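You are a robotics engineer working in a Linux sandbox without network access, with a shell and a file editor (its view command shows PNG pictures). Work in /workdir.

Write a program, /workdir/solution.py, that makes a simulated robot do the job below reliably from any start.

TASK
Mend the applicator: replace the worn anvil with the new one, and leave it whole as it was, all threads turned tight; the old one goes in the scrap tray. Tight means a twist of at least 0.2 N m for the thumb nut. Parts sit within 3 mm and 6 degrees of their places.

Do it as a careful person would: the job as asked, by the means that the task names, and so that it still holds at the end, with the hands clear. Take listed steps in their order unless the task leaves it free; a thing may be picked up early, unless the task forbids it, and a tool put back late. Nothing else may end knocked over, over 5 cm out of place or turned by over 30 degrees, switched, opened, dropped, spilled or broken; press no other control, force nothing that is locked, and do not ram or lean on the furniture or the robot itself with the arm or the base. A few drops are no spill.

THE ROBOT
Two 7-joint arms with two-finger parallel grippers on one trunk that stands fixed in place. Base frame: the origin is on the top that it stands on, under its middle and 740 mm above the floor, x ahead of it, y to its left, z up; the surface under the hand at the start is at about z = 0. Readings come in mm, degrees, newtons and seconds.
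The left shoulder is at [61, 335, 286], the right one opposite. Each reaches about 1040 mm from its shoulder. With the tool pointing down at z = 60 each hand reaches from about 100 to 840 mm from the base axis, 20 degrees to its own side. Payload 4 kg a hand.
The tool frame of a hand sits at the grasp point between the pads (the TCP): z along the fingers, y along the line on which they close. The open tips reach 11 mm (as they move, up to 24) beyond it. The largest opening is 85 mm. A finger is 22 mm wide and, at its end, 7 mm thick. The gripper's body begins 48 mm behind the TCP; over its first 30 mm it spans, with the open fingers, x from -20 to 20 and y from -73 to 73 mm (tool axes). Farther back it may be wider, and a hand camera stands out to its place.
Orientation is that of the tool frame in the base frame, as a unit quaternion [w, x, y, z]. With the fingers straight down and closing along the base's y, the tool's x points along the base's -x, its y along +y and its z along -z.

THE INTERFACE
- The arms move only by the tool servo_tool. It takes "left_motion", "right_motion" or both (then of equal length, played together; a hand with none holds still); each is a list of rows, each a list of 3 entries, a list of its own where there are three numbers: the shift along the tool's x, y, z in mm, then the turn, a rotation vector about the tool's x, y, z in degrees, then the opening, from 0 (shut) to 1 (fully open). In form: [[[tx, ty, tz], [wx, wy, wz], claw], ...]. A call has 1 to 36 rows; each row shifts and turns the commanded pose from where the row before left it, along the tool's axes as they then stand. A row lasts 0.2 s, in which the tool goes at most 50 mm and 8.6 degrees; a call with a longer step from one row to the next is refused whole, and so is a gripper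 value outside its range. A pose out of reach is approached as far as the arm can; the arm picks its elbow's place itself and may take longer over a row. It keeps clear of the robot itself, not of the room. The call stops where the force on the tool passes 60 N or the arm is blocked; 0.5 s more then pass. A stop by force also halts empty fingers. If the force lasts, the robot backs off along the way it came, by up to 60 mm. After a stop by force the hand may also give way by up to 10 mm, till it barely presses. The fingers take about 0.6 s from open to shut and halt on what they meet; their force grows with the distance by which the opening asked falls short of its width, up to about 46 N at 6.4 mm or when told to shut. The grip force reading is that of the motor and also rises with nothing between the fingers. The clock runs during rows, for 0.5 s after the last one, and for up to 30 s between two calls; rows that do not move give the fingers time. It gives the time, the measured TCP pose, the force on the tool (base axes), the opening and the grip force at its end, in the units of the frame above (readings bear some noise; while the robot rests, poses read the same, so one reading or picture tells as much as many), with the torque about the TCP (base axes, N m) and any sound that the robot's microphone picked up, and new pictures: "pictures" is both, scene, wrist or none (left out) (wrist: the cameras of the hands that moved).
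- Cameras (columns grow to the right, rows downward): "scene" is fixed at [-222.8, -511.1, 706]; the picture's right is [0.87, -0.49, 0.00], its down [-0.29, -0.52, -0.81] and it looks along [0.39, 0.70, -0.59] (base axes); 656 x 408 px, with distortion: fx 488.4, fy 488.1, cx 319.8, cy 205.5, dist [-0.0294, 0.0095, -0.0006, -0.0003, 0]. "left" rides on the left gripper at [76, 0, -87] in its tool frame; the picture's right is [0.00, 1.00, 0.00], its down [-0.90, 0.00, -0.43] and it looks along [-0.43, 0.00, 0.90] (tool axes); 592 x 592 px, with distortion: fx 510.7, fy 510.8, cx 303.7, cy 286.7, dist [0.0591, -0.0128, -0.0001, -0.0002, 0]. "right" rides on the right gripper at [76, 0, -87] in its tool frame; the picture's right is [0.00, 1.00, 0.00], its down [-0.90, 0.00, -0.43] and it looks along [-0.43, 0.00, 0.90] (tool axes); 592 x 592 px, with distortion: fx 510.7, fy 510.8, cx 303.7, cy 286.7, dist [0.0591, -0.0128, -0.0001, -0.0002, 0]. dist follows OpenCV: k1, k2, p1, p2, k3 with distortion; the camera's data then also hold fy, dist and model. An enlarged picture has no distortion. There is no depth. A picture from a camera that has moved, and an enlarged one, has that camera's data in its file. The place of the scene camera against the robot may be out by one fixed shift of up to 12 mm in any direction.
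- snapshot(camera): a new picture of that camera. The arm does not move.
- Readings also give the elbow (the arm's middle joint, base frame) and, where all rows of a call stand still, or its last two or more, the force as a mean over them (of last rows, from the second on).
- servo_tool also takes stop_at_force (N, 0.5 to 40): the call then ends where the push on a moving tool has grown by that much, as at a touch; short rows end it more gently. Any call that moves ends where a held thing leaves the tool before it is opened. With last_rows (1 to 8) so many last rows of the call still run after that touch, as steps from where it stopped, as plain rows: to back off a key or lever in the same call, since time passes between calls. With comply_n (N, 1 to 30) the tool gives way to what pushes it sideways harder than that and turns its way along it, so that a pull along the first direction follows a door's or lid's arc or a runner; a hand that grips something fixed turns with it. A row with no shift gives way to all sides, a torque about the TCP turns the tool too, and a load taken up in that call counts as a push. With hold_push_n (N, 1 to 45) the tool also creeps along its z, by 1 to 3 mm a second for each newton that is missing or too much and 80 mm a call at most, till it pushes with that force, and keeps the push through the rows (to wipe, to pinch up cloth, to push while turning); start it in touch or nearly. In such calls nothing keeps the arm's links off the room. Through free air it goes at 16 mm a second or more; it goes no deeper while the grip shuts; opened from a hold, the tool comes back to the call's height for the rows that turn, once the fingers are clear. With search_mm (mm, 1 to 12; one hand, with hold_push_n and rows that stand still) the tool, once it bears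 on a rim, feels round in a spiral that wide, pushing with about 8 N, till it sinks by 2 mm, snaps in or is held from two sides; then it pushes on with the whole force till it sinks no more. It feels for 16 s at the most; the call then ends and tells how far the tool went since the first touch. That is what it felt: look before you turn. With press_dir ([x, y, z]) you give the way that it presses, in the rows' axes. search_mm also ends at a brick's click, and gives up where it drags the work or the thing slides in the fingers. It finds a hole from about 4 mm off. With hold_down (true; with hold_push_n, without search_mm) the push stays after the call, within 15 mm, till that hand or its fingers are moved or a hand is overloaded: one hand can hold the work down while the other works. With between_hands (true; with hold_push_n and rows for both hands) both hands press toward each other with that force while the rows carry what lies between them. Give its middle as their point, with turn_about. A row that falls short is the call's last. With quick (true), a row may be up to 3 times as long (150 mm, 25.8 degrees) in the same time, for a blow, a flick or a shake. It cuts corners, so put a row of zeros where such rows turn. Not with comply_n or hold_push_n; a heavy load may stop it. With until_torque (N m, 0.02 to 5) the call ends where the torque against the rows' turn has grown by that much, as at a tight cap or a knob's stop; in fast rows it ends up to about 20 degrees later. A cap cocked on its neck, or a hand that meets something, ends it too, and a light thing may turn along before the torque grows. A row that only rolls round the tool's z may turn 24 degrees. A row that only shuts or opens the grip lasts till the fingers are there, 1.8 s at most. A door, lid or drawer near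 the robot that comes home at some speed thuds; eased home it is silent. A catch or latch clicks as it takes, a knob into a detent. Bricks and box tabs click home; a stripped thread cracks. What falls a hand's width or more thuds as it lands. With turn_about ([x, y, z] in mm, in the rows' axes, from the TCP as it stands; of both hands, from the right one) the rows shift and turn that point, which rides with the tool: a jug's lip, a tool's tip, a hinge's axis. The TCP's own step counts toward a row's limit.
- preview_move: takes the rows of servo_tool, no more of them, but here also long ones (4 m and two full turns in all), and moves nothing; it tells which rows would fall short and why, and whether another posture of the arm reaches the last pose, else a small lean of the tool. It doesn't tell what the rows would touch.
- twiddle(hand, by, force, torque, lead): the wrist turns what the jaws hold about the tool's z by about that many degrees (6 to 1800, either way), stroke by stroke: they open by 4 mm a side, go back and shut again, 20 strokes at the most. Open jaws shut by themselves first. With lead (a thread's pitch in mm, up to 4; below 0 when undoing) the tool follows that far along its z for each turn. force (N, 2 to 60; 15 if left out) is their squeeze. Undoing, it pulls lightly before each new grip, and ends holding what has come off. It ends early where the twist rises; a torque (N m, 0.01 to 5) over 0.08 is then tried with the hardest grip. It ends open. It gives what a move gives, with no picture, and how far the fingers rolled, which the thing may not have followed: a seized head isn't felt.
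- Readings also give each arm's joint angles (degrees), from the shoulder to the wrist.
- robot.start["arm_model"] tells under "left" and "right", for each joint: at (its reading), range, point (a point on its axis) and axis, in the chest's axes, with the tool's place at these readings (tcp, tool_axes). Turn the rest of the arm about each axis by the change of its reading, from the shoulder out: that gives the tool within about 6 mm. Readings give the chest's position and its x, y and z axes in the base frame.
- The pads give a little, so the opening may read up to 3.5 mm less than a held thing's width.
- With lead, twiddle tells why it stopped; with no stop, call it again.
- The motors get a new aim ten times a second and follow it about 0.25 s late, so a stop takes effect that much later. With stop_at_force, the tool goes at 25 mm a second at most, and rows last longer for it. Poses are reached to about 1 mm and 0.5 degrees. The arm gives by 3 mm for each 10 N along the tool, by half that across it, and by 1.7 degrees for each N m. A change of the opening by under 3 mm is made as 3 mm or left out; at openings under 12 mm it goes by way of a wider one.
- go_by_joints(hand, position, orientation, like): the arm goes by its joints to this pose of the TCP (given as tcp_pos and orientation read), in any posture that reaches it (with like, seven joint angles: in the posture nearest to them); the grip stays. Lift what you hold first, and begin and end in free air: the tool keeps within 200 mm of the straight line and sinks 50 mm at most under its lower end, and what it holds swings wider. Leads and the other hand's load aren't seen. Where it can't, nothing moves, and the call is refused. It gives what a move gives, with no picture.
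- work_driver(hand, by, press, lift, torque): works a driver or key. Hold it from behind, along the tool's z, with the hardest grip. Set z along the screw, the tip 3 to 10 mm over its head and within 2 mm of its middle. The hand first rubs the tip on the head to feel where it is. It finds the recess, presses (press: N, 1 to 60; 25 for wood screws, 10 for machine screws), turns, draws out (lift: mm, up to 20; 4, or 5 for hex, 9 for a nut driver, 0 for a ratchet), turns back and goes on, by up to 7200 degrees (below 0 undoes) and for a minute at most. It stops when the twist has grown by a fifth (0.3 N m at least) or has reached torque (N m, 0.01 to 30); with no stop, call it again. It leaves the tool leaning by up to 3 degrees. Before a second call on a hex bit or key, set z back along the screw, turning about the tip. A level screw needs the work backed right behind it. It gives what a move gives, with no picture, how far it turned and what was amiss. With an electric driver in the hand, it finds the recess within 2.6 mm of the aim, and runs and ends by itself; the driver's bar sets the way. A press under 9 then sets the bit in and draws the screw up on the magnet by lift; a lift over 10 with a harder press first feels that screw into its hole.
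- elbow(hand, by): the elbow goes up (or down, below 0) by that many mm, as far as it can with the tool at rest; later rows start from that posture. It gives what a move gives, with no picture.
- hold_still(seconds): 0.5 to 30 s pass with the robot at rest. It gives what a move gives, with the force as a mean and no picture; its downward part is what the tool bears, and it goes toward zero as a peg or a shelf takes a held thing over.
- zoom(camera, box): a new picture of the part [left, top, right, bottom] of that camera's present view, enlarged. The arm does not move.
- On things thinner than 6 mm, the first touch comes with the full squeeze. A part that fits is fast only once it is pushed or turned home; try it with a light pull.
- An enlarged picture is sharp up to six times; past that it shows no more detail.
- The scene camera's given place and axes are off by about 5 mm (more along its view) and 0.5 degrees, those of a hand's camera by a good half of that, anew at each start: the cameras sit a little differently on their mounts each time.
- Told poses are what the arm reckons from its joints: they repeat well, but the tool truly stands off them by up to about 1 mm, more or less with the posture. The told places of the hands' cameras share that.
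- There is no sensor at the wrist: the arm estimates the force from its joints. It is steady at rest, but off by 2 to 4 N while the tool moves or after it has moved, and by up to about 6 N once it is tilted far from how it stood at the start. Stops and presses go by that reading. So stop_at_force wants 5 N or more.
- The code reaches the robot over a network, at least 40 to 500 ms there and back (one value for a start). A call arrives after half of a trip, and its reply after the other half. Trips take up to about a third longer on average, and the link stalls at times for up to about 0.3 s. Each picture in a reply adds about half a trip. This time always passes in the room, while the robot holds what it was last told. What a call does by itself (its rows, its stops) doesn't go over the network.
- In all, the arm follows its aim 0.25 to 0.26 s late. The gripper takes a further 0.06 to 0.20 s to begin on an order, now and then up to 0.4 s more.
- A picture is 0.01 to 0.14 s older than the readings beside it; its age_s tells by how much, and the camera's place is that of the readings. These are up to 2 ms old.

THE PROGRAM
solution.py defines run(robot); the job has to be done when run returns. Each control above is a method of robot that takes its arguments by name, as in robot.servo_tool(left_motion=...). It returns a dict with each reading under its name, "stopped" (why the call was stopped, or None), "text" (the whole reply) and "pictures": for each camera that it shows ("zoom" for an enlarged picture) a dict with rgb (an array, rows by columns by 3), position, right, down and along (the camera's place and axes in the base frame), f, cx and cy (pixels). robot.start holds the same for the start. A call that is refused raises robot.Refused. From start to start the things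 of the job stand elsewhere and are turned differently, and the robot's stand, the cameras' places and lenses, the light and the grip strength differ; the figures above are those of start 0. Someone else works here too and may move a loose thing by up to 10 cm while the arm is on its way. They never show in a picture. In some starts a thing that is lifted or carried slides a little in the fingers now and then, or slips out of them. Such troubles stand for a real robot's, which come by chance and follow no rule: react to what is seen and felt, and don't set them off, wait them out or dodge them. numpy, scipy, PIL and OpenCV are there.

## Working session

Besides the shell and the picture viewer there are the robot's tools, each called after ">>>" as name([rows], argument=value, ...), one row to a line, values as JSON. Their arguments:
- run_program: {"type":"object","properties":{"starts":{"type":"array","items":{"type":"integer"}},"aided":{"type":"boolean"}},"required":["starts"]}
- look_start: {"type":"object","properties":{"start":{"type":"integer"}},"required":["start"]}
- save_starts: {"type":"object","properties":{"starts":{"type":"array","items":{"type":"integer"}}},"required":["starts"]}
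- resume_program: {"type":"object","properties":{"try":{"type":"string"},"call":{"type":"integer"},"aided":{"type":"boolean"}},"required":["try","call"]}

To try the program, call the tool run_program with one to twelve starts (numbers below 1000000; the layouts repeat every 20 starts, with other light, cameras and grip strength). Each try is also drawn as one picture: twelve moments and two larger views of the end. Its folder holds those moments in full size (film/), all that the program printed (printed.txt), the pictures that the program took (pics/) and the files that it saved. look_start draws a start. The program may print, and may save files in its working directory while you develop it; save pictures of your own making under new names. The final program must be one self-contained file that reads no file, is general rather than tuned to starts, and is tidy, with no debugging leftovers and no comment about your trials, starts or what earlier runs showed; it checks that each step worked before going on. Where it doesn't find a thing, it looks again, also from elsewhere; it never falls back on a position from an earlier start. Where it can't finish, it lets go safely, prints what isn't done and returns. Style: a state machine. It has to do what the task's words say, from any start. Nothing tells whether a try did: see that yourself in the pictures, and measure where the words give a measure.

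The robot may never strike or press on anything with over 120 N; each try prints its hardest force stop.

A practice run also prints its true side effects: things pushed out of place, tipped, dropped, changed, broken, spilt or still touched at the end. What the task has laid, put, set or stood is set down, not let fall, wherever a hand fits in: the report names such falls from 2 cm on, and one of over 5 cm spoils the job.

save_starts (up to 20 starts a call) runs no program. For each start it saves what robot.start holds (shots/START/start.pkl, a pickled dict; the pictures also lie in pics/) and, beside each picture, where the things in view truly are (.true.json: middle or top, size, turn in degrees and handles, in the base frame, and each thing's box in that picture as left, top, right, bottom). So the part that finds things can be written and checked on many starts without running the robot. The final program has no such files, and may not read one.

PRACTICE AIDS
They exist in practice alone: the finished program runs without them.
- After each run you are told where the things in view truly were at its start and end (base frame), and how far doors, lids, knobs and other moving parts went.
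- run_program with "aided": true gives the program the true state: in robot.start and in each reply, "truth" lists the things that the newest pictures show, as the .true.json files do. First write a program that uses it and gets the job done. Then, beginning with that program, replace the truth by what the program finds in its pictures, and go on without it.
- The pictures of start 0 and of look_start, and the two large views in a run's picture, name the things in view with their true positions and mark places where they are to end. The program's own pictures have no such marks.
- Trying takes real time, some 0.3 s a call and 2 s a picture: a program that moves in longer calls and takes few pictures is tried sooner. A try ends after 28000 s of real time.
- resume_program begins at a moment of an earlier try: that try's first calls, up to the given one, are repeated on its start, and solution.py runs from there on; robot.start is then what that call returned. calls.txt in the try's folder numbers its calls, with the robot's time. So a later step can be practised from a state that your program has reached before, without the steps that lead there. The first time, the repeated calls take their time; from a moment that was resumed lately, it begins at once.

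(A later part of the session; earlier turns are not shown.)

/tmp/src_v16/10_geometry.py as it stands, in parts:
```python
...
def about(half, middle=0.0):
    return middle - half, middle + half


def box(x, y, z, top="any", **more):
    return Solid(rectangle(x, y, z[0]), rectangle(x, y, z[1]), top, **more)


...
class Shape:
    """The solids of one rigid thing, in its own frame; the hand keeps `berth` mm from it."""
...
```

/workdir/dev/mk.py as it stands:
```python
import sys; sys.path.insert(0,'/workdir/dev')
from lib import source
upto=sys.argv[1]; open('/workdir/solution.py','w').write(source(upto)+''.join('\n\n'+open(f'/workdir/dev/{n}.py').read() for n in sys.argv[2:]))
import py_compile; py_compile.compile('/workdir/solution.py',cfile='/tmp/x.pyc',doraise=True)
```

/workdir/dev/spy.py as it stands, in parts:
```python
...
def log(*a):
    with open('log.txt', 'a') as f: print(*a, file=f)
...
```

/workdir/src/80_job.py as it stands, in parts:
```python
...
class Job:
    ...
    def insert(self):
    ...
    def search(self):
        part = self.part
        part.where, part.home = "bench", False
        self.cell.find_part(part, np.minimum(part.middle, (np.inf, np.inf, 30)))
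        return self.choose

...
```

View /workdir/pics/m.png

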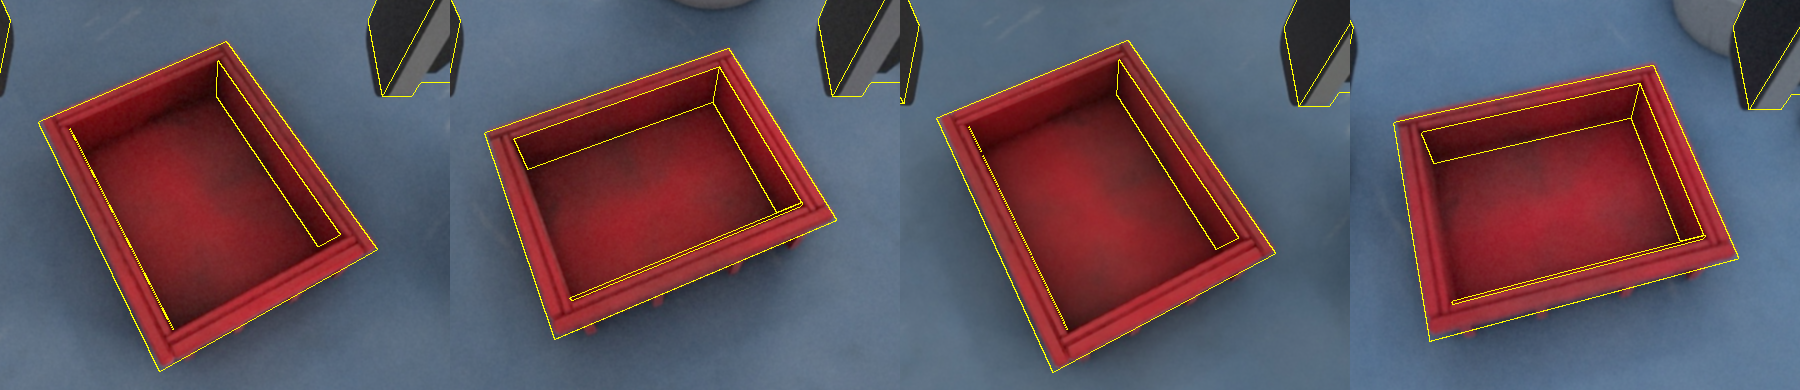

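```bash
cd /workdir && cat > dev/ed.py <<'E'
def sub(f, old, new, end=None):
    f='/workdir/src/'+[n for n in __import__('os').listdir('/workdir/src') if n.startswith(f)][0]
    s=open(f).read()
    if end: old=s[s.index(old):s.index(end, s.index(old))]
    assert s.count(old)==1,(f,old[:50],s.count(old))
    open(f,'w').write(s.replace(old,new))
E
python - <<'E'
import sys; sys.path.insert(0,'dev')
from ed import sub
sub('30','TRAY = Shape(','''WELL = [box(about(47), about(62), (6, 40))]
TRAY = Shape(box(about(50), about(65), (0, 40), "crate", holes=WELL),
             box(about(61), about(76), (34, 35.5), "crate", holes=WELL), spacing=3)
''','LEAFLET =')
sub('20','''    "brown":''','''    "crate": [(0.9, 2.5), (-0.03, 0.3), (-2, 0.2)],
    "brown":''')
E
cat > dev/sm.py <<'E'
"""compact summary of a batch: python dev/sm.py 020"""
import sys,glob,re,collections
for d in sorted(glob.glob(f'/workdir/runs/{sys.argv[1]}_*')):
    L=open(d+'/log.txt').read().split('\n'); seq=[]; tz=[]; el=0; ins=collections.Counter(); st=''; texts=set(); nut=[]
    for i,l in enumerate(L):
        if l.startswith('== '):
            w=l.split(); st=w[1]; name=l.split(' ->')[0].split(' ',2)[2]; dest=l.split('-> ')[1].split()[0]; call=re.search(r'call (\d+)',l)[1]
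            if st=='approach': seq.append(''.join(x[0] for x in name.split())+'>'+dest[0])
            if st=='choose' and 'nut' in name and dest=='seat' and 'TRUE' in L[i+1]: nut.append(L[i+1].split(']')[1].split()[0])
            if st=='search': seq.append('S')
            if st=='tighten': tz.append(0)
        if l.startswith('!!'): seq.append(f'!{st}@{call}')
        if st=='insert' and 'stop_at_force' in l: ins[name]+=1
        if st=='tighten' and ' servo1 ' in l and ' w 3' in l: tz[-1]+=1
        m=re.search(r" e \[([^\]]*)\]",l)
        if m and st!='prepare': el=min(el,int(m[1].split()[1]))
        if 'TEXT' in l and 'out of reach' not in l and not l.split('TEXT')[1].strip().startswith(('stops so','hardest')): texts.add(l.split('TEXT')[1].strip()[:60])
    print(d.split('_')[-1],' '.join(seq),'| tight strokes',tz,'nut yaw',nut,'ins',[f'{k}:{v}' for k,v in ins.items() if v>1],'elbow',el,list(texts),re.findall(r'real (\d+)',' '.join(L))[-1]+'s')
E
python dev/mk.py 99 spy dbg; OMP_NUM_THREADS=1 python /tmp/t3.py 2>&1 | grep -v "^     "; python dev/sm.py 016 | cut -c1-260
```

```text
016_start45 new anvil True [ 12.57 255.81   0.13] yaw 21.55 tilt [0.01 0.01] 1.0s
016_start45 tray True [ 170.32 -119.96    0.53] yaw 0.34 tilt [-0.02 -0.02] 1.4s
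016_start55 far nut True [168.26 204.11  66.04] yaw 0.01 tilt [0.   0.34] 3.8s
265 [(np.float64(1.4), [119.0, -172.0, 28.0]), (np.float64(0.86), [129.0, -172.0, 16.0]), (np.float64(0.38), [129.0, -173.0, 14.0])]
268 []
271 [(np.float64(1.13), [115.0, -173.0, 28.0]), (np.float64(0.98), [110.0, -189.0, 16.0]), (np.float64(0.91), [111.0, -189.0, 14.0]), (np.float64(-1.32), [121.0, -95.0, 8.0])]
274 [(np.float64(0.06), [117.0, -169.0, 27.0]), (np.float64(0.05), [105.0, -186.0, 14.0]), (np.float64(0.05), [116.0, -161.0, 16.0]), (np.float64(-0.35), [141.0, -98.0, 8.0])]
start42 r>b nn>b fn>b !lift@173 !recover@175 !recover@177 !recover@179 !carry@183 S fn>b !lift@245 g>b !approach@260 S g>b k>b !approach@296 S !search@302 S !search@354 S !search@406 S !search@459 S !search@516 S !search@564 S !search@621 S k>b wa>t !approach@
start43 r>b nn>b fn>b g>b k>b wa>t !release@256 S !search@262 S !search@292 S !search@321 S !search@350 S !search@379 S !search@408 S !search@437 S !search@466 S !search@495 S !search@524 S !search@553 S !search@582 S !search@611 S !search@640 S !search@669 S 
start45 na>b !approach@56 S !search@62 S na>b !approach@177 S na>b !approach@191 S na>b !approach@205 S na>b !approach@219 S na>b !approach@233 S !search@239 S na>b !approach@388 S na>b !approach@402 S na>b !approach@416 S na>b !approach@430 S na>b !approach@4
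start46 r>b nn>b fn>b g>b k>b wa>t !release@253 S !search@259 S !search@288 S !search@317 S !search@346 S !search@375 S !search@404 S !search@433 S !search@462 S !search@491 S !search@520 S !search@549 S !search@578 S !search@607 S !search@636 S !search@665 S 
start47 r>b nn>b !lift@112 !recover@114 S nn>b fn>b !lift@235 !recover@237 !carry@241 S fn>b g>b k>b wa>t !lift@326 S wa>t na>s k>s g>s fn>s fn>s !tighten@540 S !search@576 S !search@579 S !search@582 S !search@584 S !search@586 S !search@588 S !search@590 S !
start55 r>b nn>b fn>b !lift@154 !recover@156 !carry@160 S fn>b g>b k>b wa>t na>s k>s g>s fn>s fn>s nn>s nn>s r>s | tight strokes [2, 7] nut yaw ['19.0', '-8.0', '22.0', '1.0'] ins [] elbow -383 [] 2972s
start56 r>b nn>b fn>b g>b k>b wa>t !release@229 S !search@235 S !search@264 S !search@293 S !search@322 S !search@351 S !search@381 S !search@410 S !search@439 S !search@468 S !search@497 S !search@527 S !search@556 S !search@585 S !search@615 S !search@644 S 
start59 r>b nn>b fn>b !lift@172 !recover@174 !carry@178 !carry@183 !carry@188 !carry@254 !carry@320 !carry@386 !carry@452 !carry@518 !carry@584 !carry@650 !carry@716 !carry@782 !carry@848 !carry@914 !carry@980 !carry@1046 !carry@1112 !carry@1178 !carry@1244 | 
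```

>>> run_program(starts=[42,43,45,46,47,56,59,40,50,53,54,57], aided=true)

```text
start 42: the program ran to its end; ended at 975 s after 548 calls; force stops 0; side effects: none; picture: runs/020_start42/film.png
truly, at the start (base frame, mm): new anvil middle [45.0, 119.0, 22.0], turned 90.0 degrees; anvil keeper middle [168.0, 200.0, 45.0], turned -90.0 degrees; terminal guide middle [168.0, 200.0, 54.0], turned -90.0 degrees; applicator ram middle [197.0, 200.0, 92.0], turned -90.0 degrees; thumb nut middle [168.0, 254.0, 68.0], turned -90.0 degrees; thumb nut middle [168.0, 146.0, 68.0], turned -90.0 degrees; worn anvil middle [168.0, 200.0, 50.0], turned -90.0 degrees; scrap tray top [170.0, -120.0, 6.0], turned -90.0 degrees; leaflet middle [457.0, 202.0, 133.0], turned -81.0 degrees; scrap tray middle [170.0, -120.0, 20.0], turned -90.0 degrees; applicator frame middle [190.0, 200.0, 53.0], turned -90.0 degrees
truly, at the end (base frame, mm): new anvil middle [168.0, 200.0, 50.0], turned 90.0 degrees; anvil keeper middle [168.0, 199.0, 45.0], turned -90.0 degrees; terminal guide middle [168.0, 200.0, 54.0], turned -90.0 degrees; applicator ram middle [197.0, 200.0, 92.0], turned -90.0 degrees; thumb nut middle [168.0, 254.0, 68.0], turned -41.0 degrees; thumb nut middle [168.0, 146.0, 68.0], turned -94.0 degrees; worn anvil middle [170.0, -121.0, 28.0], turned 89.0 degrees; scrap tray top [170.0, -120.0, 6.0], turned -90.0 degrees; applicator frame middle [190.0, 200.0, 53.0], turned -90.0 degrees; scrap tray middle [170.0, -120.0, 20.0], turned -90.0 degrees; leaflet middle [457.0, 202.0, 133.0], turned -81.0 degrees
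Done: the new anvil is in, both nuts are tight and the worn anvil is in the scrap tray.

start 43: the program ran to its end; ended at 1315 s after 581 calls; force stops 0; side effects: none; picture: runs/020_start43/film.png
truly, at the start (base frame, mm): new anvil middle [98.0, -27.0, 22.0], turned -104.0 degrees; anvil keeper middle [118.0, 150.0, 45.0], turned -90.0 degrees; terminal guide middle [118.0, 150.0, 54.0], turned -90.0 degrees; applicator ram middle [147.0, 150.0, 92.0], turned -90.0 degrees; thumb nut middle [118.0, 204.0, 68.0], turned -90.0 degrees; thumb nut middle [118.0, 96.0, 68.0], turned -90.0 degrees; worn anvil middle [118.0, 150.0, 50.0], turned -90.0 degrees; scrap tray top [120.0, -170.0, 6.0], turned -90.0 degrees; leaflet middle [348.0, 21.0, 133.0], turned -97.0 degrees; applicator frame middle [140.0, 150.0, 53.0], turned -90.0 degrees
truly, at the end (base frame, mm): new anvil middle [98.0, -27.0, 22.0], turned -104.0 degrees; terminal guide middle [541.0, -210.0, 4.0], turned -105.0 degrees; applicator ram middle [481.0, -164.0, 32.0], turned -180.0 degrees; thumb nut middle [466.0, -270.0, 11.0], turned -67.0 degrees; worn anvil middle [82.0, 28.0, 14.0], turned 90.0 degrees; scrap tray top [120.0, -170.0, 6.0], turned -90.0 degrees; leaflet middle [348.0, 21.0, 133.0], turned -97.0 degrees; applicator frame middle [140.0, 150.0, 53.0], turned -90.0 degrees; scrap tray middle [120.0, -170.0, 20.0], turned -90.0 degrees
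carry: stopped in row 12 (right hand): the held thing left the tool; the commanded pose is now the measured one
plan: no grasp of the worn anvil has room
plan: no grasp of the worn anvil has room
plan: no grasp of the worn anvil has room
plan: no grasp of the worn anvil has room
plan: no grasp of the worn anvil has room
plan: no grasp of the worn anvil has room
plan: no grasp of the worn anvil has room
plan: no grasp of the worn anvil has room
plan: no grasp of the worn anvil has room
plan: no grasp of the worn anvil has room
plan: no grasp of the worn anvil has room
plan: no grasp of the worn anvil has room
plan: no grasp of the worn anvil has room
plan: no grasp of the worn anvil has room
plan: no grasp of the worn anvil has room
plan: no grasp of the worn anvil has room
plan: no grasp of the worn anvil has room
plan: no grasp of the worn anvil has room
plan: no grasp of the worn anvil has room
plan: no grasp of the worn anvil has room
Not done: the worn anvil is not in the scrap tray; the new anvil is not fitted; the keeper is not fitted; the guide is not fitted; the far nut is not fitted; the near nut is not fitted; the ram is not fitted.

start 45: the program ran to its end; ended at 1049 s after 575 calls; force stops 0; side effects: none; picture: runs/020_start45/film.png
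truly, at the start (base frame, mm): new anvil middle [12.0, 255.0, 22.0], turned -69.0 degrees; anvil keeper middle [168.0, 200.0, 45.0], turned -90.0 degrees; terminal guide middle [168.0, 200.0, 54.0], turned -90.0 degrees; applicator ram middle [197.0, 200.0, 92.0], turned -90.0 degrees; thumb nut middle [168.0, 254.0, 68.0], turned -90.0 degrees; thumb nut middle [168.0, 146.0, 68.0], turned -90.0 degrees; worn anvil middle [168.0, 200.0, 50.0], turned -90.0 degrees; scrap tray top [170.0, -120.0, 6.0], turned -90.0 degrees; leaflet middle [436.0, 186.0, 133.0], turned -101.0 degrees; applicator frame middle [190.0, 200.0, 53.0], turned -90.0 degrees; scrap tray middle [170.0, -120.0, 20.0], turned -90.0 degrees
truly, at the end (base frame, mm): new anvil middle [168.0, 200.0, 50.0], turned -90.0 degrees; anvil keeper middle [168.0, 200.0, 45.0], turned -90.0 degrees; terminal guide middle [167.0, 200.0, 54.0], turned -90.0 degrees; applicator ram middle [197.0, 201.0, 92.0], turned -90.0 degrees; thumb nut middle [168.0, 254.0, 68.0], turned -40.0 degrees; thumb nut middle [168.0, 146.0, 68.0], turned -93.0 degrees; worn anvil middle [170.0, -120.0, 28.0], turned 89.0 degrees; scrap tray top [170.0, -120.0, 6.0], turned -90.0 degrees; applicator frame middle [190.0, 200.0, 53.0], turned -90.0 degrees; leaflet middle [436.0, 186.0, 133.0], turned -101.0 degrees; scrap tray middle [170.0, -120.0, 20.0], turned -90.0 degrees
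take: the fingers met something on their way to the keeper
Done: the new anvil is in, both nuts are tight and the worn anvil is in the scrap tray.

start 46: the program ran to its end; ended at 1955 s after 1027 calls; force stops 0; side effects: none; picture: runs/020_start46/film.png
truly, at the start (base frame, mm): new anvil middle [107.0, 6.0, 22.0], turned 17.0 degrees; anvil keeper middle [118.0, 150.0, 45.0], turned -90.0 degrees; terminal guide middle [118.0, 150.0, 54.0], turned -90.0 degrees; applicator ram middle [147.0, 150.0, 92.0], turned -90.0 degrees; thumb nut middle [118.0, 204.0, 68.0], turned -90.0 degrees; thumb nut middle [118.0, 96.0, 68.0], turned -90.0 degrees; worn anvil middle [118.0, 150.0, 50.0], turned -90.0 degrees; scrap tray top [120.0, -170.0, 6.0], turned -90.0 degrees; leaflet middle [444.0, 212.0, 133.0], turned -99.0 degrees; applicator frame middle [140.0, 150.0, 53.0], turned -90.0 degrees
truly, at the end (base frame, mm): new anvil middle [118.0, 150.0, 50.0], turned 90.0 degrees; anvil keeper middle [117.0, 150.0, 45.0], turned -90.0 degrees; terminal guide middle [117.0, 150.0, 54.0], turned -90.0 degrees; applicator ram middle [375.0, -164.0, 32.0], turned -120.0 degrees; thumb nut middle [118.0, 204.0, 68.0], turned -103.0 degrees; worn anvil middle [119.0, -141.0, 28.0], turned 165.0 degrees; scrap tray top [120.0, -170.0, 6.0], turned -90.0 degrees; applicator frame middle [140.0, 150.0, 53.0], turned -90.0 degrees; leaflet middle [444.0, 212.0, 133.0], turned -99.0 degrees; scrap tray middle [120.0, -170.0, 20.0], turned -90.0 degrees
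release: the far nut is not where it was put
lift: the far nut is held fast
lift: the far nut is held fast
lift: the far nut is held fast
lift: the far nut is held fast
lift: the far nut is held fast
lift: the far nut is held fast
lift: the far nut is held fast
lift: the far nut is held fast
lift: the far nut is held fast
lift: the far nut is held fast
lift: the far nut is held fast
lift: the far nut is held fast
lift: the far nut is held fast
lift: the far nut is held fast
lift: the far nut is held fast
lift: the far nut is held fast
lift: the far nut is held fast
lift: the far nut is held fast
lift: the far nut is held fast
lift: the far nut is held fast
Not done: the far nut is not fitted; the near nut is not fitted; the ram is not fitted.

start 47: the program ran to its end; ended at 1113 s after 672 calls; force stops 0; side effects: none; picture: runs/020_start47/film.png
truly, at the start (base frame, mm): anvil keeper middle [68.0, 150.0, 45.0], turned -90.0 degrees; terminal guide middle [68.0, 150.0, 54.0], turned -90.0 degrees; applicator ram middle [97.0, 150.0, 92.0], turned -90.0 degrees; thumb nut middle [68.0, 204.0, 68.0], turned -90.0 degrees; thumb nut middle [68.0, 96.0, 68.0], turned -90.0 degrees; worn anvil middle [68.0, 150.0, 50.0], turned -90.0 degrees; scrap tray top [70.0, -170.0, 6.0], turned -90.0 degrees; leaflet middle [332.0, 264.0, 133.0], turned -76.0 degrees; applicator frame middle [90.0, 150.0, 53.0], turned -90.0 degrees
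truly, at the end (base frame, mm): new anvil middle [68.0, 150.0, 50.0], turned 90.0 degrees; anvil keeper middle [68.0, 150.0, 45.0], turned -90.0 degrees; terminal guide middle [68.0, 150.0, 54.0], turned -90.0 degrees; applicator ram middle [97.0, 150.0, 92.0], turned -90.0 degrees; thumb nut middle [68.0, 204.0, 68.0], turned -112.0 degrees; thumb nut middle [68.0, 96.0, 68.0], turned -52.0 degrees; worn anvil middle [70.0, -157.0, 28.0], turned 150.0 degrees; scrap tray top [70.0, -170.0, 6.0], turned -90.0 degrees; applicator frame middle [90.0, 150.0, 53.0], turned -90.0 degrees; leaflet middle [332.0, 264.0, 133.0], turned -76.0 degrees; scrap tray middle [70.0, -170.0, 20.0], turned -90.0 degrees
lift: the fingers closed to 0 mm on the guide
Done: the new anvil is in, both nuts are tight and the worn anvil is in the scrap tray.

start 56: the program ran to its end; ended at 993 s after 538 calls; force stops 0; side effects: none; picture: runs/020_start56/film.png
truly, at the start (base frame, mm): new anvil middle [128.0, -3.0, 22.0], turned 9.0 degrees; anvil keeper middle [168.0, 150.0, 45.0], turned -90.0 degrees; terminal guide middle [168.0, 150.0, 54.0], turned -90.0 degrees; applicator ram middle [197.0, 150.0, 92.0], turned -90.0 degrees; thumb nut middle [168.0, 204.0, 68.0], turned -90.0 degrees; thumb nut middle [168.0, 96.0, 68.0], turned -90.0 degrees; worn anvil middle [168.0, 150.0, 50.0], turned -90.0 degrees; scrap tray top [170.0, -170.0, 6.0], turned -90.0 degrees; leaflet middle [452.0, 204.0, 133.0], turned -83.0 degrees; applicator frame middle [190.0, 150.0, 53.0], turned -90.0 degrees; scrap tray middle [170.0, -170.0, 20.0], turned -90.0 degrees
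truly, at the end (base frame, mm): new anvil middle [168.0, 149.0, 50.0], turned 90.0 degrees; anvil keeper middle [168.0, 149.0, 45.0], turned -90.0 degrees; terminal guide middle [167.0, 149.0, 54.0], turned -90.0 degrees; applicator ram middle [197.0, 150.0, 92.0], turned -90.0 degrees; thumb nut middle [168.0, 204.0, 68.0], turned -95.0 degrees; thumb nut middle [168.0, 96.0, 68.0], turned -91.0 degrees; worn anvil middle [172.0, -157.0, 28.0], turned 119.0 degrees; scrap tray top [170.0, -170.0, 6.0], turned -90.0 degrees; applicator frame middle [190.0, 150.0, 53.0], turned -90.0 degrees; leaflet middle [452.0, 204.0, 133.0], turned -83.0 degrees; scrap tray middle [170.0, -170.0, 20.0], turned -90.0 degrees
Done: the new anvil is in, both nuts are tight and the worn anvil is in the scrap tray.

start 59: the program ran to its end; ended at 1243 s after 759 calls; force stops 0; side effects: none; picture: runs/020_start59/film.png
truly, at the start (base frame, mm): new anvil middle [52.0, 112.0, 22.0], turned -76.0 degrees; anvil keeper middle [168.0, 200.0, 45.0], turned -90.0 degrees; terminal guide middle [168.0, 200.0, 54.0], turned -90.0 degrees; applicator ram middle [197.0, 200.0, 92.0], turned -90.0 degrees; thumb nut middle [168.0, 254.0, 68.0], turned -90.0 degrees; thumb nut middle [168.0, 146.0, 68.0], turned -90.0 degrees; worn anvil middle [168.0, 200.0, 50.0], turned -90.0 degrees; scrap tray top [170.0, -120.0, 6.0], turned -90.0 degrees; leaflet middle [384.0, 86.0, 133.0], turned -94.0 degrees; applicator frame middle [190.0, 200.0, 53.0], turned -90.0 degrees; scrap tray middle [170.0, -120.0, 20.0], turned -90.0 degrees
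truly, at the end (base frame, mm): new anvil middle [168.0, 200.0, 50.0], turned -90.0 degrees; anvil keeper middle [167.0, 200.0, 45.0], turned -90.0 degrees; terminal guide middle [167.0, 200.0, 54.0], turned 90.0 degrees; applicator ram middle [197.0, 200.0, 92.0], turned -90.0 degrees; thumb nut middle [168.0, 254.0, 68.0], turned -112.0 degrees; thumb nut middle [168.0, 146.0, 68.0], turned -92.0 degrees; worn anvil middle [171.0, -120.0, 28.0], turned 90.0 degrees; scrap tray top [170.0, -120.0, 6.0], turned -90.0 degrees; leaflet middle [384.0, 86.0, 133.0], turned -94.0 degrees; applicator frame middle [190.0, 200.0, 53.0], turned -90.0 degrees; scrap tray middle [170.0, -120.0, 20.0], turned -90.0 degrees
carry: stopped in row 3 (right hand): the held thing left the tool; the commanded pose is now the measured one
carry: stopped in row 4 (right hand): the held thing left the tool; the commanded pose is now the measured one
lift: stopped in row 10 (right hand): the held thing left the tool; the commanded pose is now the measured one
Done: the new anvil is in, both nuts are tight and the worn anvil is in the scrap tray.

start 40: the program ran to its end; ended at 1227 s after 600 calls; force stops 0; side effects: none; picture: runs/020_start40/film.png
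truly, at the start (base frame, mm): new anvil middle [56.0, 75.0, 22.0], turned -68.0 degrees; anvil keeper middle [168.0, 200.0, 45.0], turned -90.0 degrees; terminal guide middle [168.0, 200.0, 54.0], turned -90.0 degrees; applicator ram middle [197.0, 200.0, 92.0], turned -90.0 degrees; thumb nut middle [168.0, 254.0, 68.0], turned -90.0 degrees; thumb nut middle [168.0, 146.0, 68.0], turned -90.0 degrees; worn anvil middle [168.0, 200.0, 50.0], turned -90.0 degrees; scrap tray top [170.0, -120.0, 6.0], turned -90.0 degrees; leaflet middle [485.0, 89.0, 133.0], turned -81.0 degrees
truly, at the end (base frame, mm): new anvil middle [168.0, 200.0, 50.0], turned 90.0 degrees; anvil keeper middle [168.0, 200.0, 45.0], turned -90.0 degrees; terminal guide middle [168.0, 199.0, 54.0], turned -90.0 degrees; applicator ram middle [197.0, 200.0, 92.0], turned -90.0 degrees; thumb nut middle [168.0, 254.0, 68.0], turned -43.0 degrees; thumb nut middle [168.0, 146.0, 68.0], turned -90.0 degrees; worn anvil middle [171.0, -120.0, 28.0], turned 89.0 degrees; scrap tray top [170.0, -120.0, 6.0], turned -90.0 degrees; applicator frame middle [190.0, 200.0, 53.0], turned -90.0 degrees; scrap tray middle [170.0, -120.0, 20.0], turned -90.0 degrees; leaflet middle [485.0, 89.0, 133.0], turned -81.0 degrees
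Done: the new anvil is in, both nuts are tight and the worn anvil is in the scrap tray.

start 50: the program ran to its end; ended at 1111 s after 567 calls; force stops 0; side effects: none; picture: runs/020_start50/film.png
truly, at the start (base frame, mm): new anvil middle [10.0, 93.0, 22.0], turned -41.0 degrees; anvil keeper middle [118.0, 150.0, 45.0], turned -90.0 degrees; terminal guide middle [118.0, 150.0, 54.0], turned -90.0 degrees; applicator ram middle [147.0, 150.0, 92.0], turned -90.0 degrees; thumb nut middle [118.0, 204.0, 68.0], turned -90.0 degrees; thumb nut middle [118.0, 96.0, 68.0], turned -90.0 degrees; worn anvil middle [118.0, 150.0, 50.0], turned -90.0 degrees; leaflet middle [341.0, 279.0, 133.0], turned -93.0 degrees; applicator frame middle [140.0, 150.0, 53.0], turned -90.0 degrees; scrap tray middle [120.0, -170.0, 20.0], turned -90.0 degrees
truly, at the end (base frame, mm): new anvil middle [118.0, 151.0, 50.0], turned 91.0 degrees; anvil keeper middle [118.0, 150.0, 45.0], turned -90.0 degrees; terminal guide middle [118.0, 151.0, 54.0], turned -90.0 degrees; applicator ram middle [147.0, 151.0, 92.0], turned -90.0 degrees; thumb nut middle [118.0, 204.0, 68.0], turned -106.0 degrees; thumb nut middle [118.0, 96.0, 68.0], turned -92.0 degrees; worn anvil middle [123.0, -144.0, 28.0], turned 165.0 degrees; applicator frame middle [140.0, 150.0, 53.0], turned -90.0 degrees; leaflet middle [341.0, 279.0, 133.0], turned -93.0 degrees; scrap tray middle [120.0, -170.0, 20.0], turned -90.0 degrees
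Done: the new anvil is in, both nuts are tight and the worn anvil is in the scrap tray.

start 53: the program ran to its end; ended at 1063 s after 589 calls; force stops 0; side effects: none; picture: runs/020_start53/film.png
truly, at the start (base frame, mm): new anvil middle [38.0, 177.0, 22.0], turned 73.0 degrees; anvil keeper middle [118.0, 150.0, 45.0], turned -90.0 degrees; terminal guide middle [118.0, 150.0, 54.0], turned -90.0 degrees; applicator ram middle [147.0, 150.0, 92.0], turned -90.0 degrees; thumb nut middle [118.0, 204.0, 68.0], turned -90.0 degrees; thumb nut middle [118.0, 96.0, 68.0], turned -90.0 degrees; worn anvil middle [118.0, 150.0, 50.0], turned -90.0 degrees; scrap tray top [120.0, -170.0, 6.0], turned -90.0 degrees; leaflet middle [390.0, 65.0, 133.0], turned -104.0 degrees; applicator frame middle [140.0, 150.0, 53.0], turned -90.0 degrees
truly, at the end (base frame, mm): new anvil middle [118.0, 150.0, 50.0], turned 89.0 degrees; anvil keeper middle [118.0, 150.0, 45.0], turned -90.0 degrees; terminal guide middle [117.0, 150.0, 54.0], turned -90.0 degrees; applicator ram middle [147.0, 150.0, 92.0], turned -90.0 degrees; thumb nut middle [118.0, 204.0, 68.0], turned -102.0 degrees; thumb nut middle [118.0, 96.0, 68.0], turned -92.0 degrees; worn anvil middle [120.0, -145.0, 28.0], turned 149.0 degrees; scrap tray top [120.0, -170.0, 6.0], turned -90.0 degrees; leaflet middle [390.0, 65.0, 133.0], turned -104.0 degrees; applicator frame middle [140.0, 150.0, 53.0], turned -90.0 degrees; scrap tray middle [120.0, -170.0, 20.0], turned -90.0 degrees
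Done: the new anvil is in, both nuts are tight and the worn anvil is in the scrap tray.

start 54: the program ran to its end; ended at 1251 s after 614 calls; force stops 0; side effects: none; picture: runs/020_start54/film.png
truly, at the start (base frame, mm): new anvil middle [40.0, 240.0, 22.0], turned -27.0 degrees; anvil keeper middle [168.0, 200.0, 45.0], turned -90.0 degrees; terminal guide middle [168.0, 200.0, 54.0], turned -90.0 degrees; applicator ram middle [197.0, 200.0, 92.0], turned -90.0 degrees; thumb nut middle [168.0, 254.0, 68.0], turned -90.0 degrees; thumb nut middle [168.0, 146.0, 68.0], turned -90.0 degrees; worn anvil middle [168.0, 200.0, 50.0], turned -90.0 degrees; scrap tray top [170.0, -120.0, 6.0], turned -90.0 degrees; leaflet middle [432.0, 70.0, 133.0], turned -77.0 degrees; applicator frame middle [190.0, 200.0, 53.0], turned -90.0 degrees; scrap tray middle [170.0, -120.0, 20.0], turned -90.0 degrees
truly, at the end (base frame, mm): new anvil middle [168.0, 200.0, 50.0], turned -90.0 degrees; anvil keeper middle [168.0, 200.0, 45.0], turned -90.0 degrees; terminal guide middle [168.0, 200.0, 54.0], turned -90.0 degrees; applicator ram middle [197.0, 200.0, 92.0], turned -90.0 degrees; thumb nut middle [168.0, 254.0, 68.0], turned -55.0 degrees; thumb nut middle [168.0, 146.0, 68.0], turned -94.0 degrees; worn anvil middle [171.0, -121.0, 28.0], turned 90.0 degrees; scrap tray top [170.0, -120.0, 6.0], turned -90.0 degrees; leaflet middle [432.0, 70.0, 133.0], turned -77.0 degrees; applicator frame middle [190.0, 200.0, 53.0], turned -90.0 degrees; scrap tray middle [170.0, -120.0, 20.0], turned -90.0 degrees
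release: the new anvil is not where it was put
lift: the new anvil is not to be seen in the hand
recover: stopped in row 3 (right hand): the held thing left the tool; the commanded pose is now the measured one
Done: the new anvil is in, both nuts are tight and the worn anvil is in the scrap tray.

start 57: the program ran to its end; ended at 1098 s after 578 calls; force stops 0; side effects: none; picture: runs/020_start57/film.png
truly, at the start (base frame, mm): new anvil middle [98.0, 9.0, 22.0], turned 136.0 degrees; anvil keeper middle [118.0, 150.0, 45.0], turned -90.0 degrees; terminal guide middle [118.0, 150.0, 54.0], turned -90.0 degrees; applicator ram middle [147.0, 150.0, 92.0], turned -90.0 degrees; thumb nut middle [118.0, 204.0, 68.0], turned -90.0 degrees; thumb nut middle [118.0, 96.0, 68.0], turned -90.0 degrees; worn anvil middle [118.0, 150.0, 50.0], turned -90.0 degrees; scrap tray top [120.0, -170.0, 6.0], turned -90.0 degrees; leaflet middle [336.0, 191.0, 133.0], turned -85.0 degrees; applicator frame middle [140.0, 150.0, 53.0], turned -90.0 degrees; scrap tray middle [120.0, -170.0, 20.0], turned -90.0 degrees
truly, at the end (base frame, mm): new anvil middle [118.0, 150.0, 50.0], turned -90.0 degrees; anvil keeper middle [119.0, 150.0, 45.0], turned -90.0 degrees; terminal guide middle [118.0, 150.0, 54.0], turned -90.0 degrees; applicator ram middle [147.0, 150.0, 92.0], turned -90.0 degrees; thumb nut middle [118.0, 204.0, 68.0], turned -102.0 degrees; thumb nut middle [118.0, 96.0, 68.0], turned -95.0 degrees; worn anvil middle [121.0, -144.0, 28.0], turned 135.0 degrees; scrap tray top [120.0, -170.0, 6.0], turned -90.0 degrees; leaflet middle [336.0, 191.0, 133.0], turned -85.0 degrees; applicator frame middle [140.0, 150.0, 53.0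], turned -90.0 degrees; scrap tray middle [120.0, -170.0, 20.0], turned -90.0 degrees
Done: the new anvil is in, both nuts are tight and the worn anvil is in the scrap tray.
```

```bash
cd /workdir && ls && wc -l src/*.py && ls runs | tail -20
```

```text
dev
pics
runs
shots
solution.py
src
start0
    7 src/00_head.py
  194 src/10_geometry.py
  248 src/20_pictures.py
   94 src/30_shapes.py
  170 src/40_search.py
  185 src/50_arm.py
  164 src/60_planning.py
  309 src/70_cell.py
  287 src/80_job.py
 1658 total
016_start46
016_start47
016_start55
016_start56
016_start59
017_start55
018_start55
019_start55
020_start40
020_start42
020_start43
020_start45
020_start46
020_start47
020_start50
020_start53
020_start54
020_start56
020_start57
020_start59
```

```bash
cd /workdir && cat src/80_job.py
```

```text
# ---------------------------------------------------------------- the job

COVERS = ["keeper", "guide", "far nut", "near nut", "ram"]
LIGHT_GRIP = NUT_KIND.width - 3.5
TIGHT = 0.2  # N m: the twist that a nut must withstand
PULL = 15  # N: enough to lift any part, too little to lift the frame
MOST_MOVES, MOST_SETBACKS = 60, 20


class Job:
    """The state machine. Each state is a method that gives the next state, or None at the end."""

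    def __init__(self, robot):
        self.robot, self.arm = robot, Arm(robot)
        self.cell = Cell(self.arm)
        self.part = self.destination = self.goal = None
        self.moves = self.setbacks = 0

    def run(self):
        state = self.prepare
        while state:
            try:
                state = state()
            except (Setback, self.robot.Refused) as trouble:
                print(f"{state.__name__}: {trouble}")
                self.setbacks += 1
                if state == self.give_up:
                    state = self.report
                else:
                    state = self.recover if self.setbacks <= MOST_SETBACKS else self.give_up

    # Getting ready

    def prepare(self):
        self.arm.stow_other_arm()
        self.arm.move(self.arm.aim.raised(max(0, 360 - self.arm.aim.p[2])))
        return self.survey

    def survey(self):
        cell = self.cell = Cell(self.arm)
        cell.survey()
        cell.tray, anvil = Body(TRAY, Pose()), Part("new anvil", Pose(), "bench")
        cell.find_tray()
        cell.fixtures.append(cell.tray)
        cell.find_part(anvil)
        cell.parts[anvil.name], self.arm.opening = anvil, anvil.kind.opening
        cell.plan(anvil, "seat")
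        return self.choose

    def choose(self):
        """Picks the next part to move: what has fallen, then off from the top down, then on from
        the bottom up."""
        parts = self.cell.parts
        moves = [(name, "bench") for name, part in parts.items() if part.where == "bench" and not part.stands()]
        if parts["worn anvil"].where != "tray":
            moves += [(name, "bench") for name in COVERS[::-1] if parts[name].where == "seat"]
            moves.append(("worn anvil", "tray"))
        else:
            moves += [(name, "seat") for name in ["new anvil", *COVERS] if not parts[name].home]
        if not moves:
            return self.finish
        self.part, self.destination = parts[moves[0][0]], moves[0][1]
        self.moves += 1
        return self.plan if self.moves <= MOST_MOVES else self.give_up

    # Taking a part

    def plan(self):
        self.arm.opening = self.part.kind.opening
        self.destination = self.cell.plan(self.part, self.destination)
        return self.approach

    def approach(self):
        cell, part = self.cell, self.part
        expected = part.pose
        cell.travel(part.pose @ part.grasp @ HOVER)
        if not cell.sees_in_place(part):
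            raise Setback(f"the {part.name} is not where it was")
        distance, angle = expected.gap_to(part.pose)
        return self.choose if distance > 5 or angle > 8 else self.take

    def take(self):
        part, arm = self.part, self.arm
        tool, part.home = part.pose @ part.grasp, False
        arm.move(tool @ HOVER, tool @ Pose((0, 0, -28)))
        if arm.feel(tool, 12) > 2.5:
            raise Setback(f"the fingers met something on their way to the {part.name}")
        if part.where == "seat" and part.kind is NUT_KIND:
            return self.screw_on if self.destination == "seat" else self.unscrew
        return self.lift

    def stroke_ends(self, axis):
        """How far, either way, the hand has room to turn from this pose round a nut."""
        room, ends = self.cell.room_for(self.part, True), []
        for way in (-1, 1):
            poses = {}
            for turn in way * np.arange(12, 130, 12):
                if not room.admits(axis.spun(turn), WIDEST / 2, winding=125):
                    break
                poses[turn] = [axis.spun(turn), axis.spun(turn).raised(130)]
            ends.append(next((turn for turn in reversed(poses) if self.arm.reaches(poses[turn])), 0))
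        if ends[1] - ends[0] < 30:
            raise Setback("the hand has no room to turn the nut")
        return ends

    def nut_axis(self, rise):
        """The upright hand's pose round the nut, once that has risen so far off its seat."""
        part = self.part
        tool = part.pose @ part.grasp
        return downward(tool.p, coordinates(tool)[5]).raised(rise - self.cell.off_seat(part).p[2])

    def unscrew(self):
        arm, part = self.arm, self.part
        rise, grip = self.cell.off_seat(part).p[2], 0
        back, forth = self.stroke_ends(self.nut_axis(rise))
        while rise < THREAD + 4 * PITCH:
            axis = self.nut_axis(min(rise, THREAD))
            arm.wind(axis.spun(back), NUT_KIND.opening)
            rise += PITCH * arm.wind(axis.spun(forth), grip) / 360
            grip = LIGHT_GRIP
            if rise > THREAD and arm.feel(arm.aim.raised(6), 10, slack=3) < 3:
                part.pose = arm.aim @ part.grasp.inverse()
                return self.lift
        raise Setback(f"the {part.name} does not come off")

    def lift(self):
        cell, part, arm = self.cell, self.part, self.arm
        arm.grip(0)
        if abs(arm.width - part.kind.width) > 3:
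            raise Setback(f"the fingers closed to {arm.width:.0f} mm on the {part.name}")
        free = arm.aim @ HOVER
        if part.where == "seat":
            free = arm.aim.raised(max(0, cell.frame.pose.p[2] + part.kind.mouth + 8 - part.pose.p[2]))
        cell.held, cell.hold, part.where = part, part.grasp.inverse(), "hand"
        if arm.feel(free, PULL, slack=4) > 4:
            raise Setback(f"the {part.name} is held fast")
        if not cell.sees_held(cell.look_at(part)):
            raise Setback(f"the {part.name} is not to be seen in the hand")
        return self.carry

    # Putting it somewhere

    def carry(self):
        cell, part = self.cell, self.part
        rests = part.kind.rests if self.destination == "bench" else part.kind.rests[:1]
        places = (cell.place_for(part, cell.hold.inverse(), self.destination, rest, spare)
                  for rest in rests for spare in (4, 0))
        self.goal = next(filter(None, places), None)
        if self.goal is None:
            raise Setback(f"the hand cannot bring the {part.name} to the {self.destination}")
        above = {"bench": 25, "tray": 55, "seat": part.kind.mouth + 15 - part.seat.p[2]}[self.destination]
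        cell.travel(self.goal.raised(above) @ cell.hold.inverse())
        return self.insert if self.destination == "seat" else self.set_down

    def set_down(self):
        cell, part, arm = self.cell, self.part, self.arm
        if self.destination == "tray":
            expected = cell.tray.pose
            if not cell.sees(cell.look(), cell.tray, ON_BENCH):
                cell.find_tray(cell.tray.middle)
            if expected.gap_to(cell.tray.pose)[0] > 5:
                return self.carry
        if not cell.sees_held(cell.look_at(part)) and not cell.holds():
            raise Setback(f"the {part.name} has left the hand")
        tool = self.goal @ cell.hold.inverse()
        arm.move(tool.raised(arm.aim.p[2] - tool.p[2]))
        if arm.feel(tool.raised(-4), 8, slack=7) > 9:
            cell.ground.bare &= ~Room([Body(part.shape, self.goal)]).footprints()
            raise Setback(f"the {part.name} met something above the {self.destination}")
        return self.release

    def insert(self):
        cell, part, arm = self.cell, self.part, self.arm
        depth = THREAD - 0.9 if part.kind is NUT_KIND else 0
        above = part.kind.mouth + 4 - part.seat.p[2] - depth
        for nudge in ((0, 0), (0, 0), (0, 0.8), (0, -0.8), (0.8, 0), (-0.8, 0)):
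            for _ in range(3):
                view = cell.look_at(part, 45)
                if not cell.sees_held(view) or not cell.sees_frame(view):
                    raise Setback(f"the {part.name} and its seat are not both to be seen")
                self.goal = cell.frame.pose @ part.seat.shifted((*nudge, depth))
                tool = self.goal @ cell.hold.inverse()
                distance, angle = arm.aim.gap_to(tool.raised(above))
                if distance < 0.5 and angle < 0.4:
                    break
                arm.move(tool.raised(above))
            if arm.feel(tool.raised(-3), 12, slack=5) < 5:
                return self.release
            arm.move(tool.raised(above))
        raise Setback(f"the {part.name} does not go into its seat")

    def screw_on(self):
        """Runs the nut down with a light grip. It may take up to a turn for the thread to catch."""
        arm, rise = self.arm, self.cell.off_seat(self.part).p[2]
        back, forth = self.stroke_ends(self.nut_axis(rise))
        while rise > -1.2 * PITCH:
            axis = self.nut_axis(max(rise, 0))
            arm.wind(axis.spun(forth), NUT_KIND.opening)
            rise -= PITCH * arm.wind(axis.spun(back), LIGHT_GRIP) / 360
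        return self.tighten

    def tighten(self):
        """Turns the nut with the hardest grip till the pads slip on it, which limits the twist.
        That twist is measured against the readings of the open hand, in two strokes."""
        arm, part, axis = self.arm, self.part, self.nut_axis(0)
        back, forth = self.stroke_ends(axis)
        arm.wind(axis.spun(back), NUT_KIND.opening)
        idle, tight_strokes = [], 0
        for _ in range(10):
            idle += arm.twists_along(min(48, forth - back), 6)
            arm.grip(0)
            twists = arm.twists_along(-min(48, forth - back))
            arm.grip(NUT_KIND.opening)
            tight_strokes += np.percentile(twists, 75) - np.mean(idle) > TIGHT
            if tight_strokes == 2:
                self.goal, part.home = part.pose.raised(-self.cell.off_seat(part).p[2]), True
                return self.release
        raise Setback(f"the {part.name} does not get tight")

    def release(self):
        cell, part, arm = self.cell, self.part, self.arm
        tight, part.home, part.pose = part.home, False, self.goal
        arm.grip(part.kind.opening)
        cell.held, part.where = None, self.destination
        arm.move(arm.aim @ HOVER, step=20)
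        if not cell.sees_in_place(part):
            raise Setback(f"the {part.name} is not where it was put")
        part.home = (part.where == "seat" and (tight or part.kind is not NUT_KIND)
                     and abs(cell.off_seat(part).p[2]) < 1.5)
        return self.choose

    # After a setback

    def recover(self):
        """Gets the hand clear. A part that is still in it is put on the bench, to be taken anew."""
        cell, part, arm = self.cell, self.part, self.arm
        if part is None:
            return self.survey
        if cell.held:
            arm.grip(0)
            part.pose = arm.aim @ cell.hold
            rise = np.clip(part.kind.mouth + 15 - part.pose.p[2], 0, 70)
            if cell.holds() and arm.feel(arm.aim.raised(rise), PULL, slack=4) < 4:
                self.destination = "bench"
                return self.carry
        cell.held = None
        arm.grip(part.kind.opening if arm.width > 5 else 0)
        if arm.aim.p[2] < 200:
            arm.feel(arm.aim @ HOVER, PULL)
        return self.search

    def search(self):
        part = self.part
        part.where, part.home = "bench", False
        self.cell.find_part(part, np.minimum(part.middle, (np.inf, np.inf, 30)))
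        return self.choose

    # Ending

    def finish(self):
        self.cell.travel(LOOKOUTS[1])
        return self.report

    def give_up(self):
        """Lowers what is in the hand till something bears it, lets go and draws back."""
        cell, arm = self.cell, self.arm
        if cell.holds():
            arm.feel(arm.aim.raised(-arm.aim.p[2]), 8)
            cell.held.where = "bench"
        cell.held = None
        arm.grip(min(WIDEST, arm.width + 8))
        arm.feel(arm.aim @ HOVER, PULL)
        cell.travel(LOOKOUTS[1])
        return self.report

    def report(self):
        parts = self.cell.parts
        undone = [f"the {name} is not fitted" for name in ["new anvil", *COVERS]
                  if name not in parts or not parts[name].home]
        if "worn anvil" not in parts or parts["worn anvil"].where != "tray":
            undone.insert(0, "the worn anvil is not in the scrap tray")
        print("Not done: " + "; ".join(undone) + "." if undone else
              "Done: the new anvil is in, both nuts are tight and the worn anvil is in the scrap tray.")


def run(robot):
    Job(robot).run()
```

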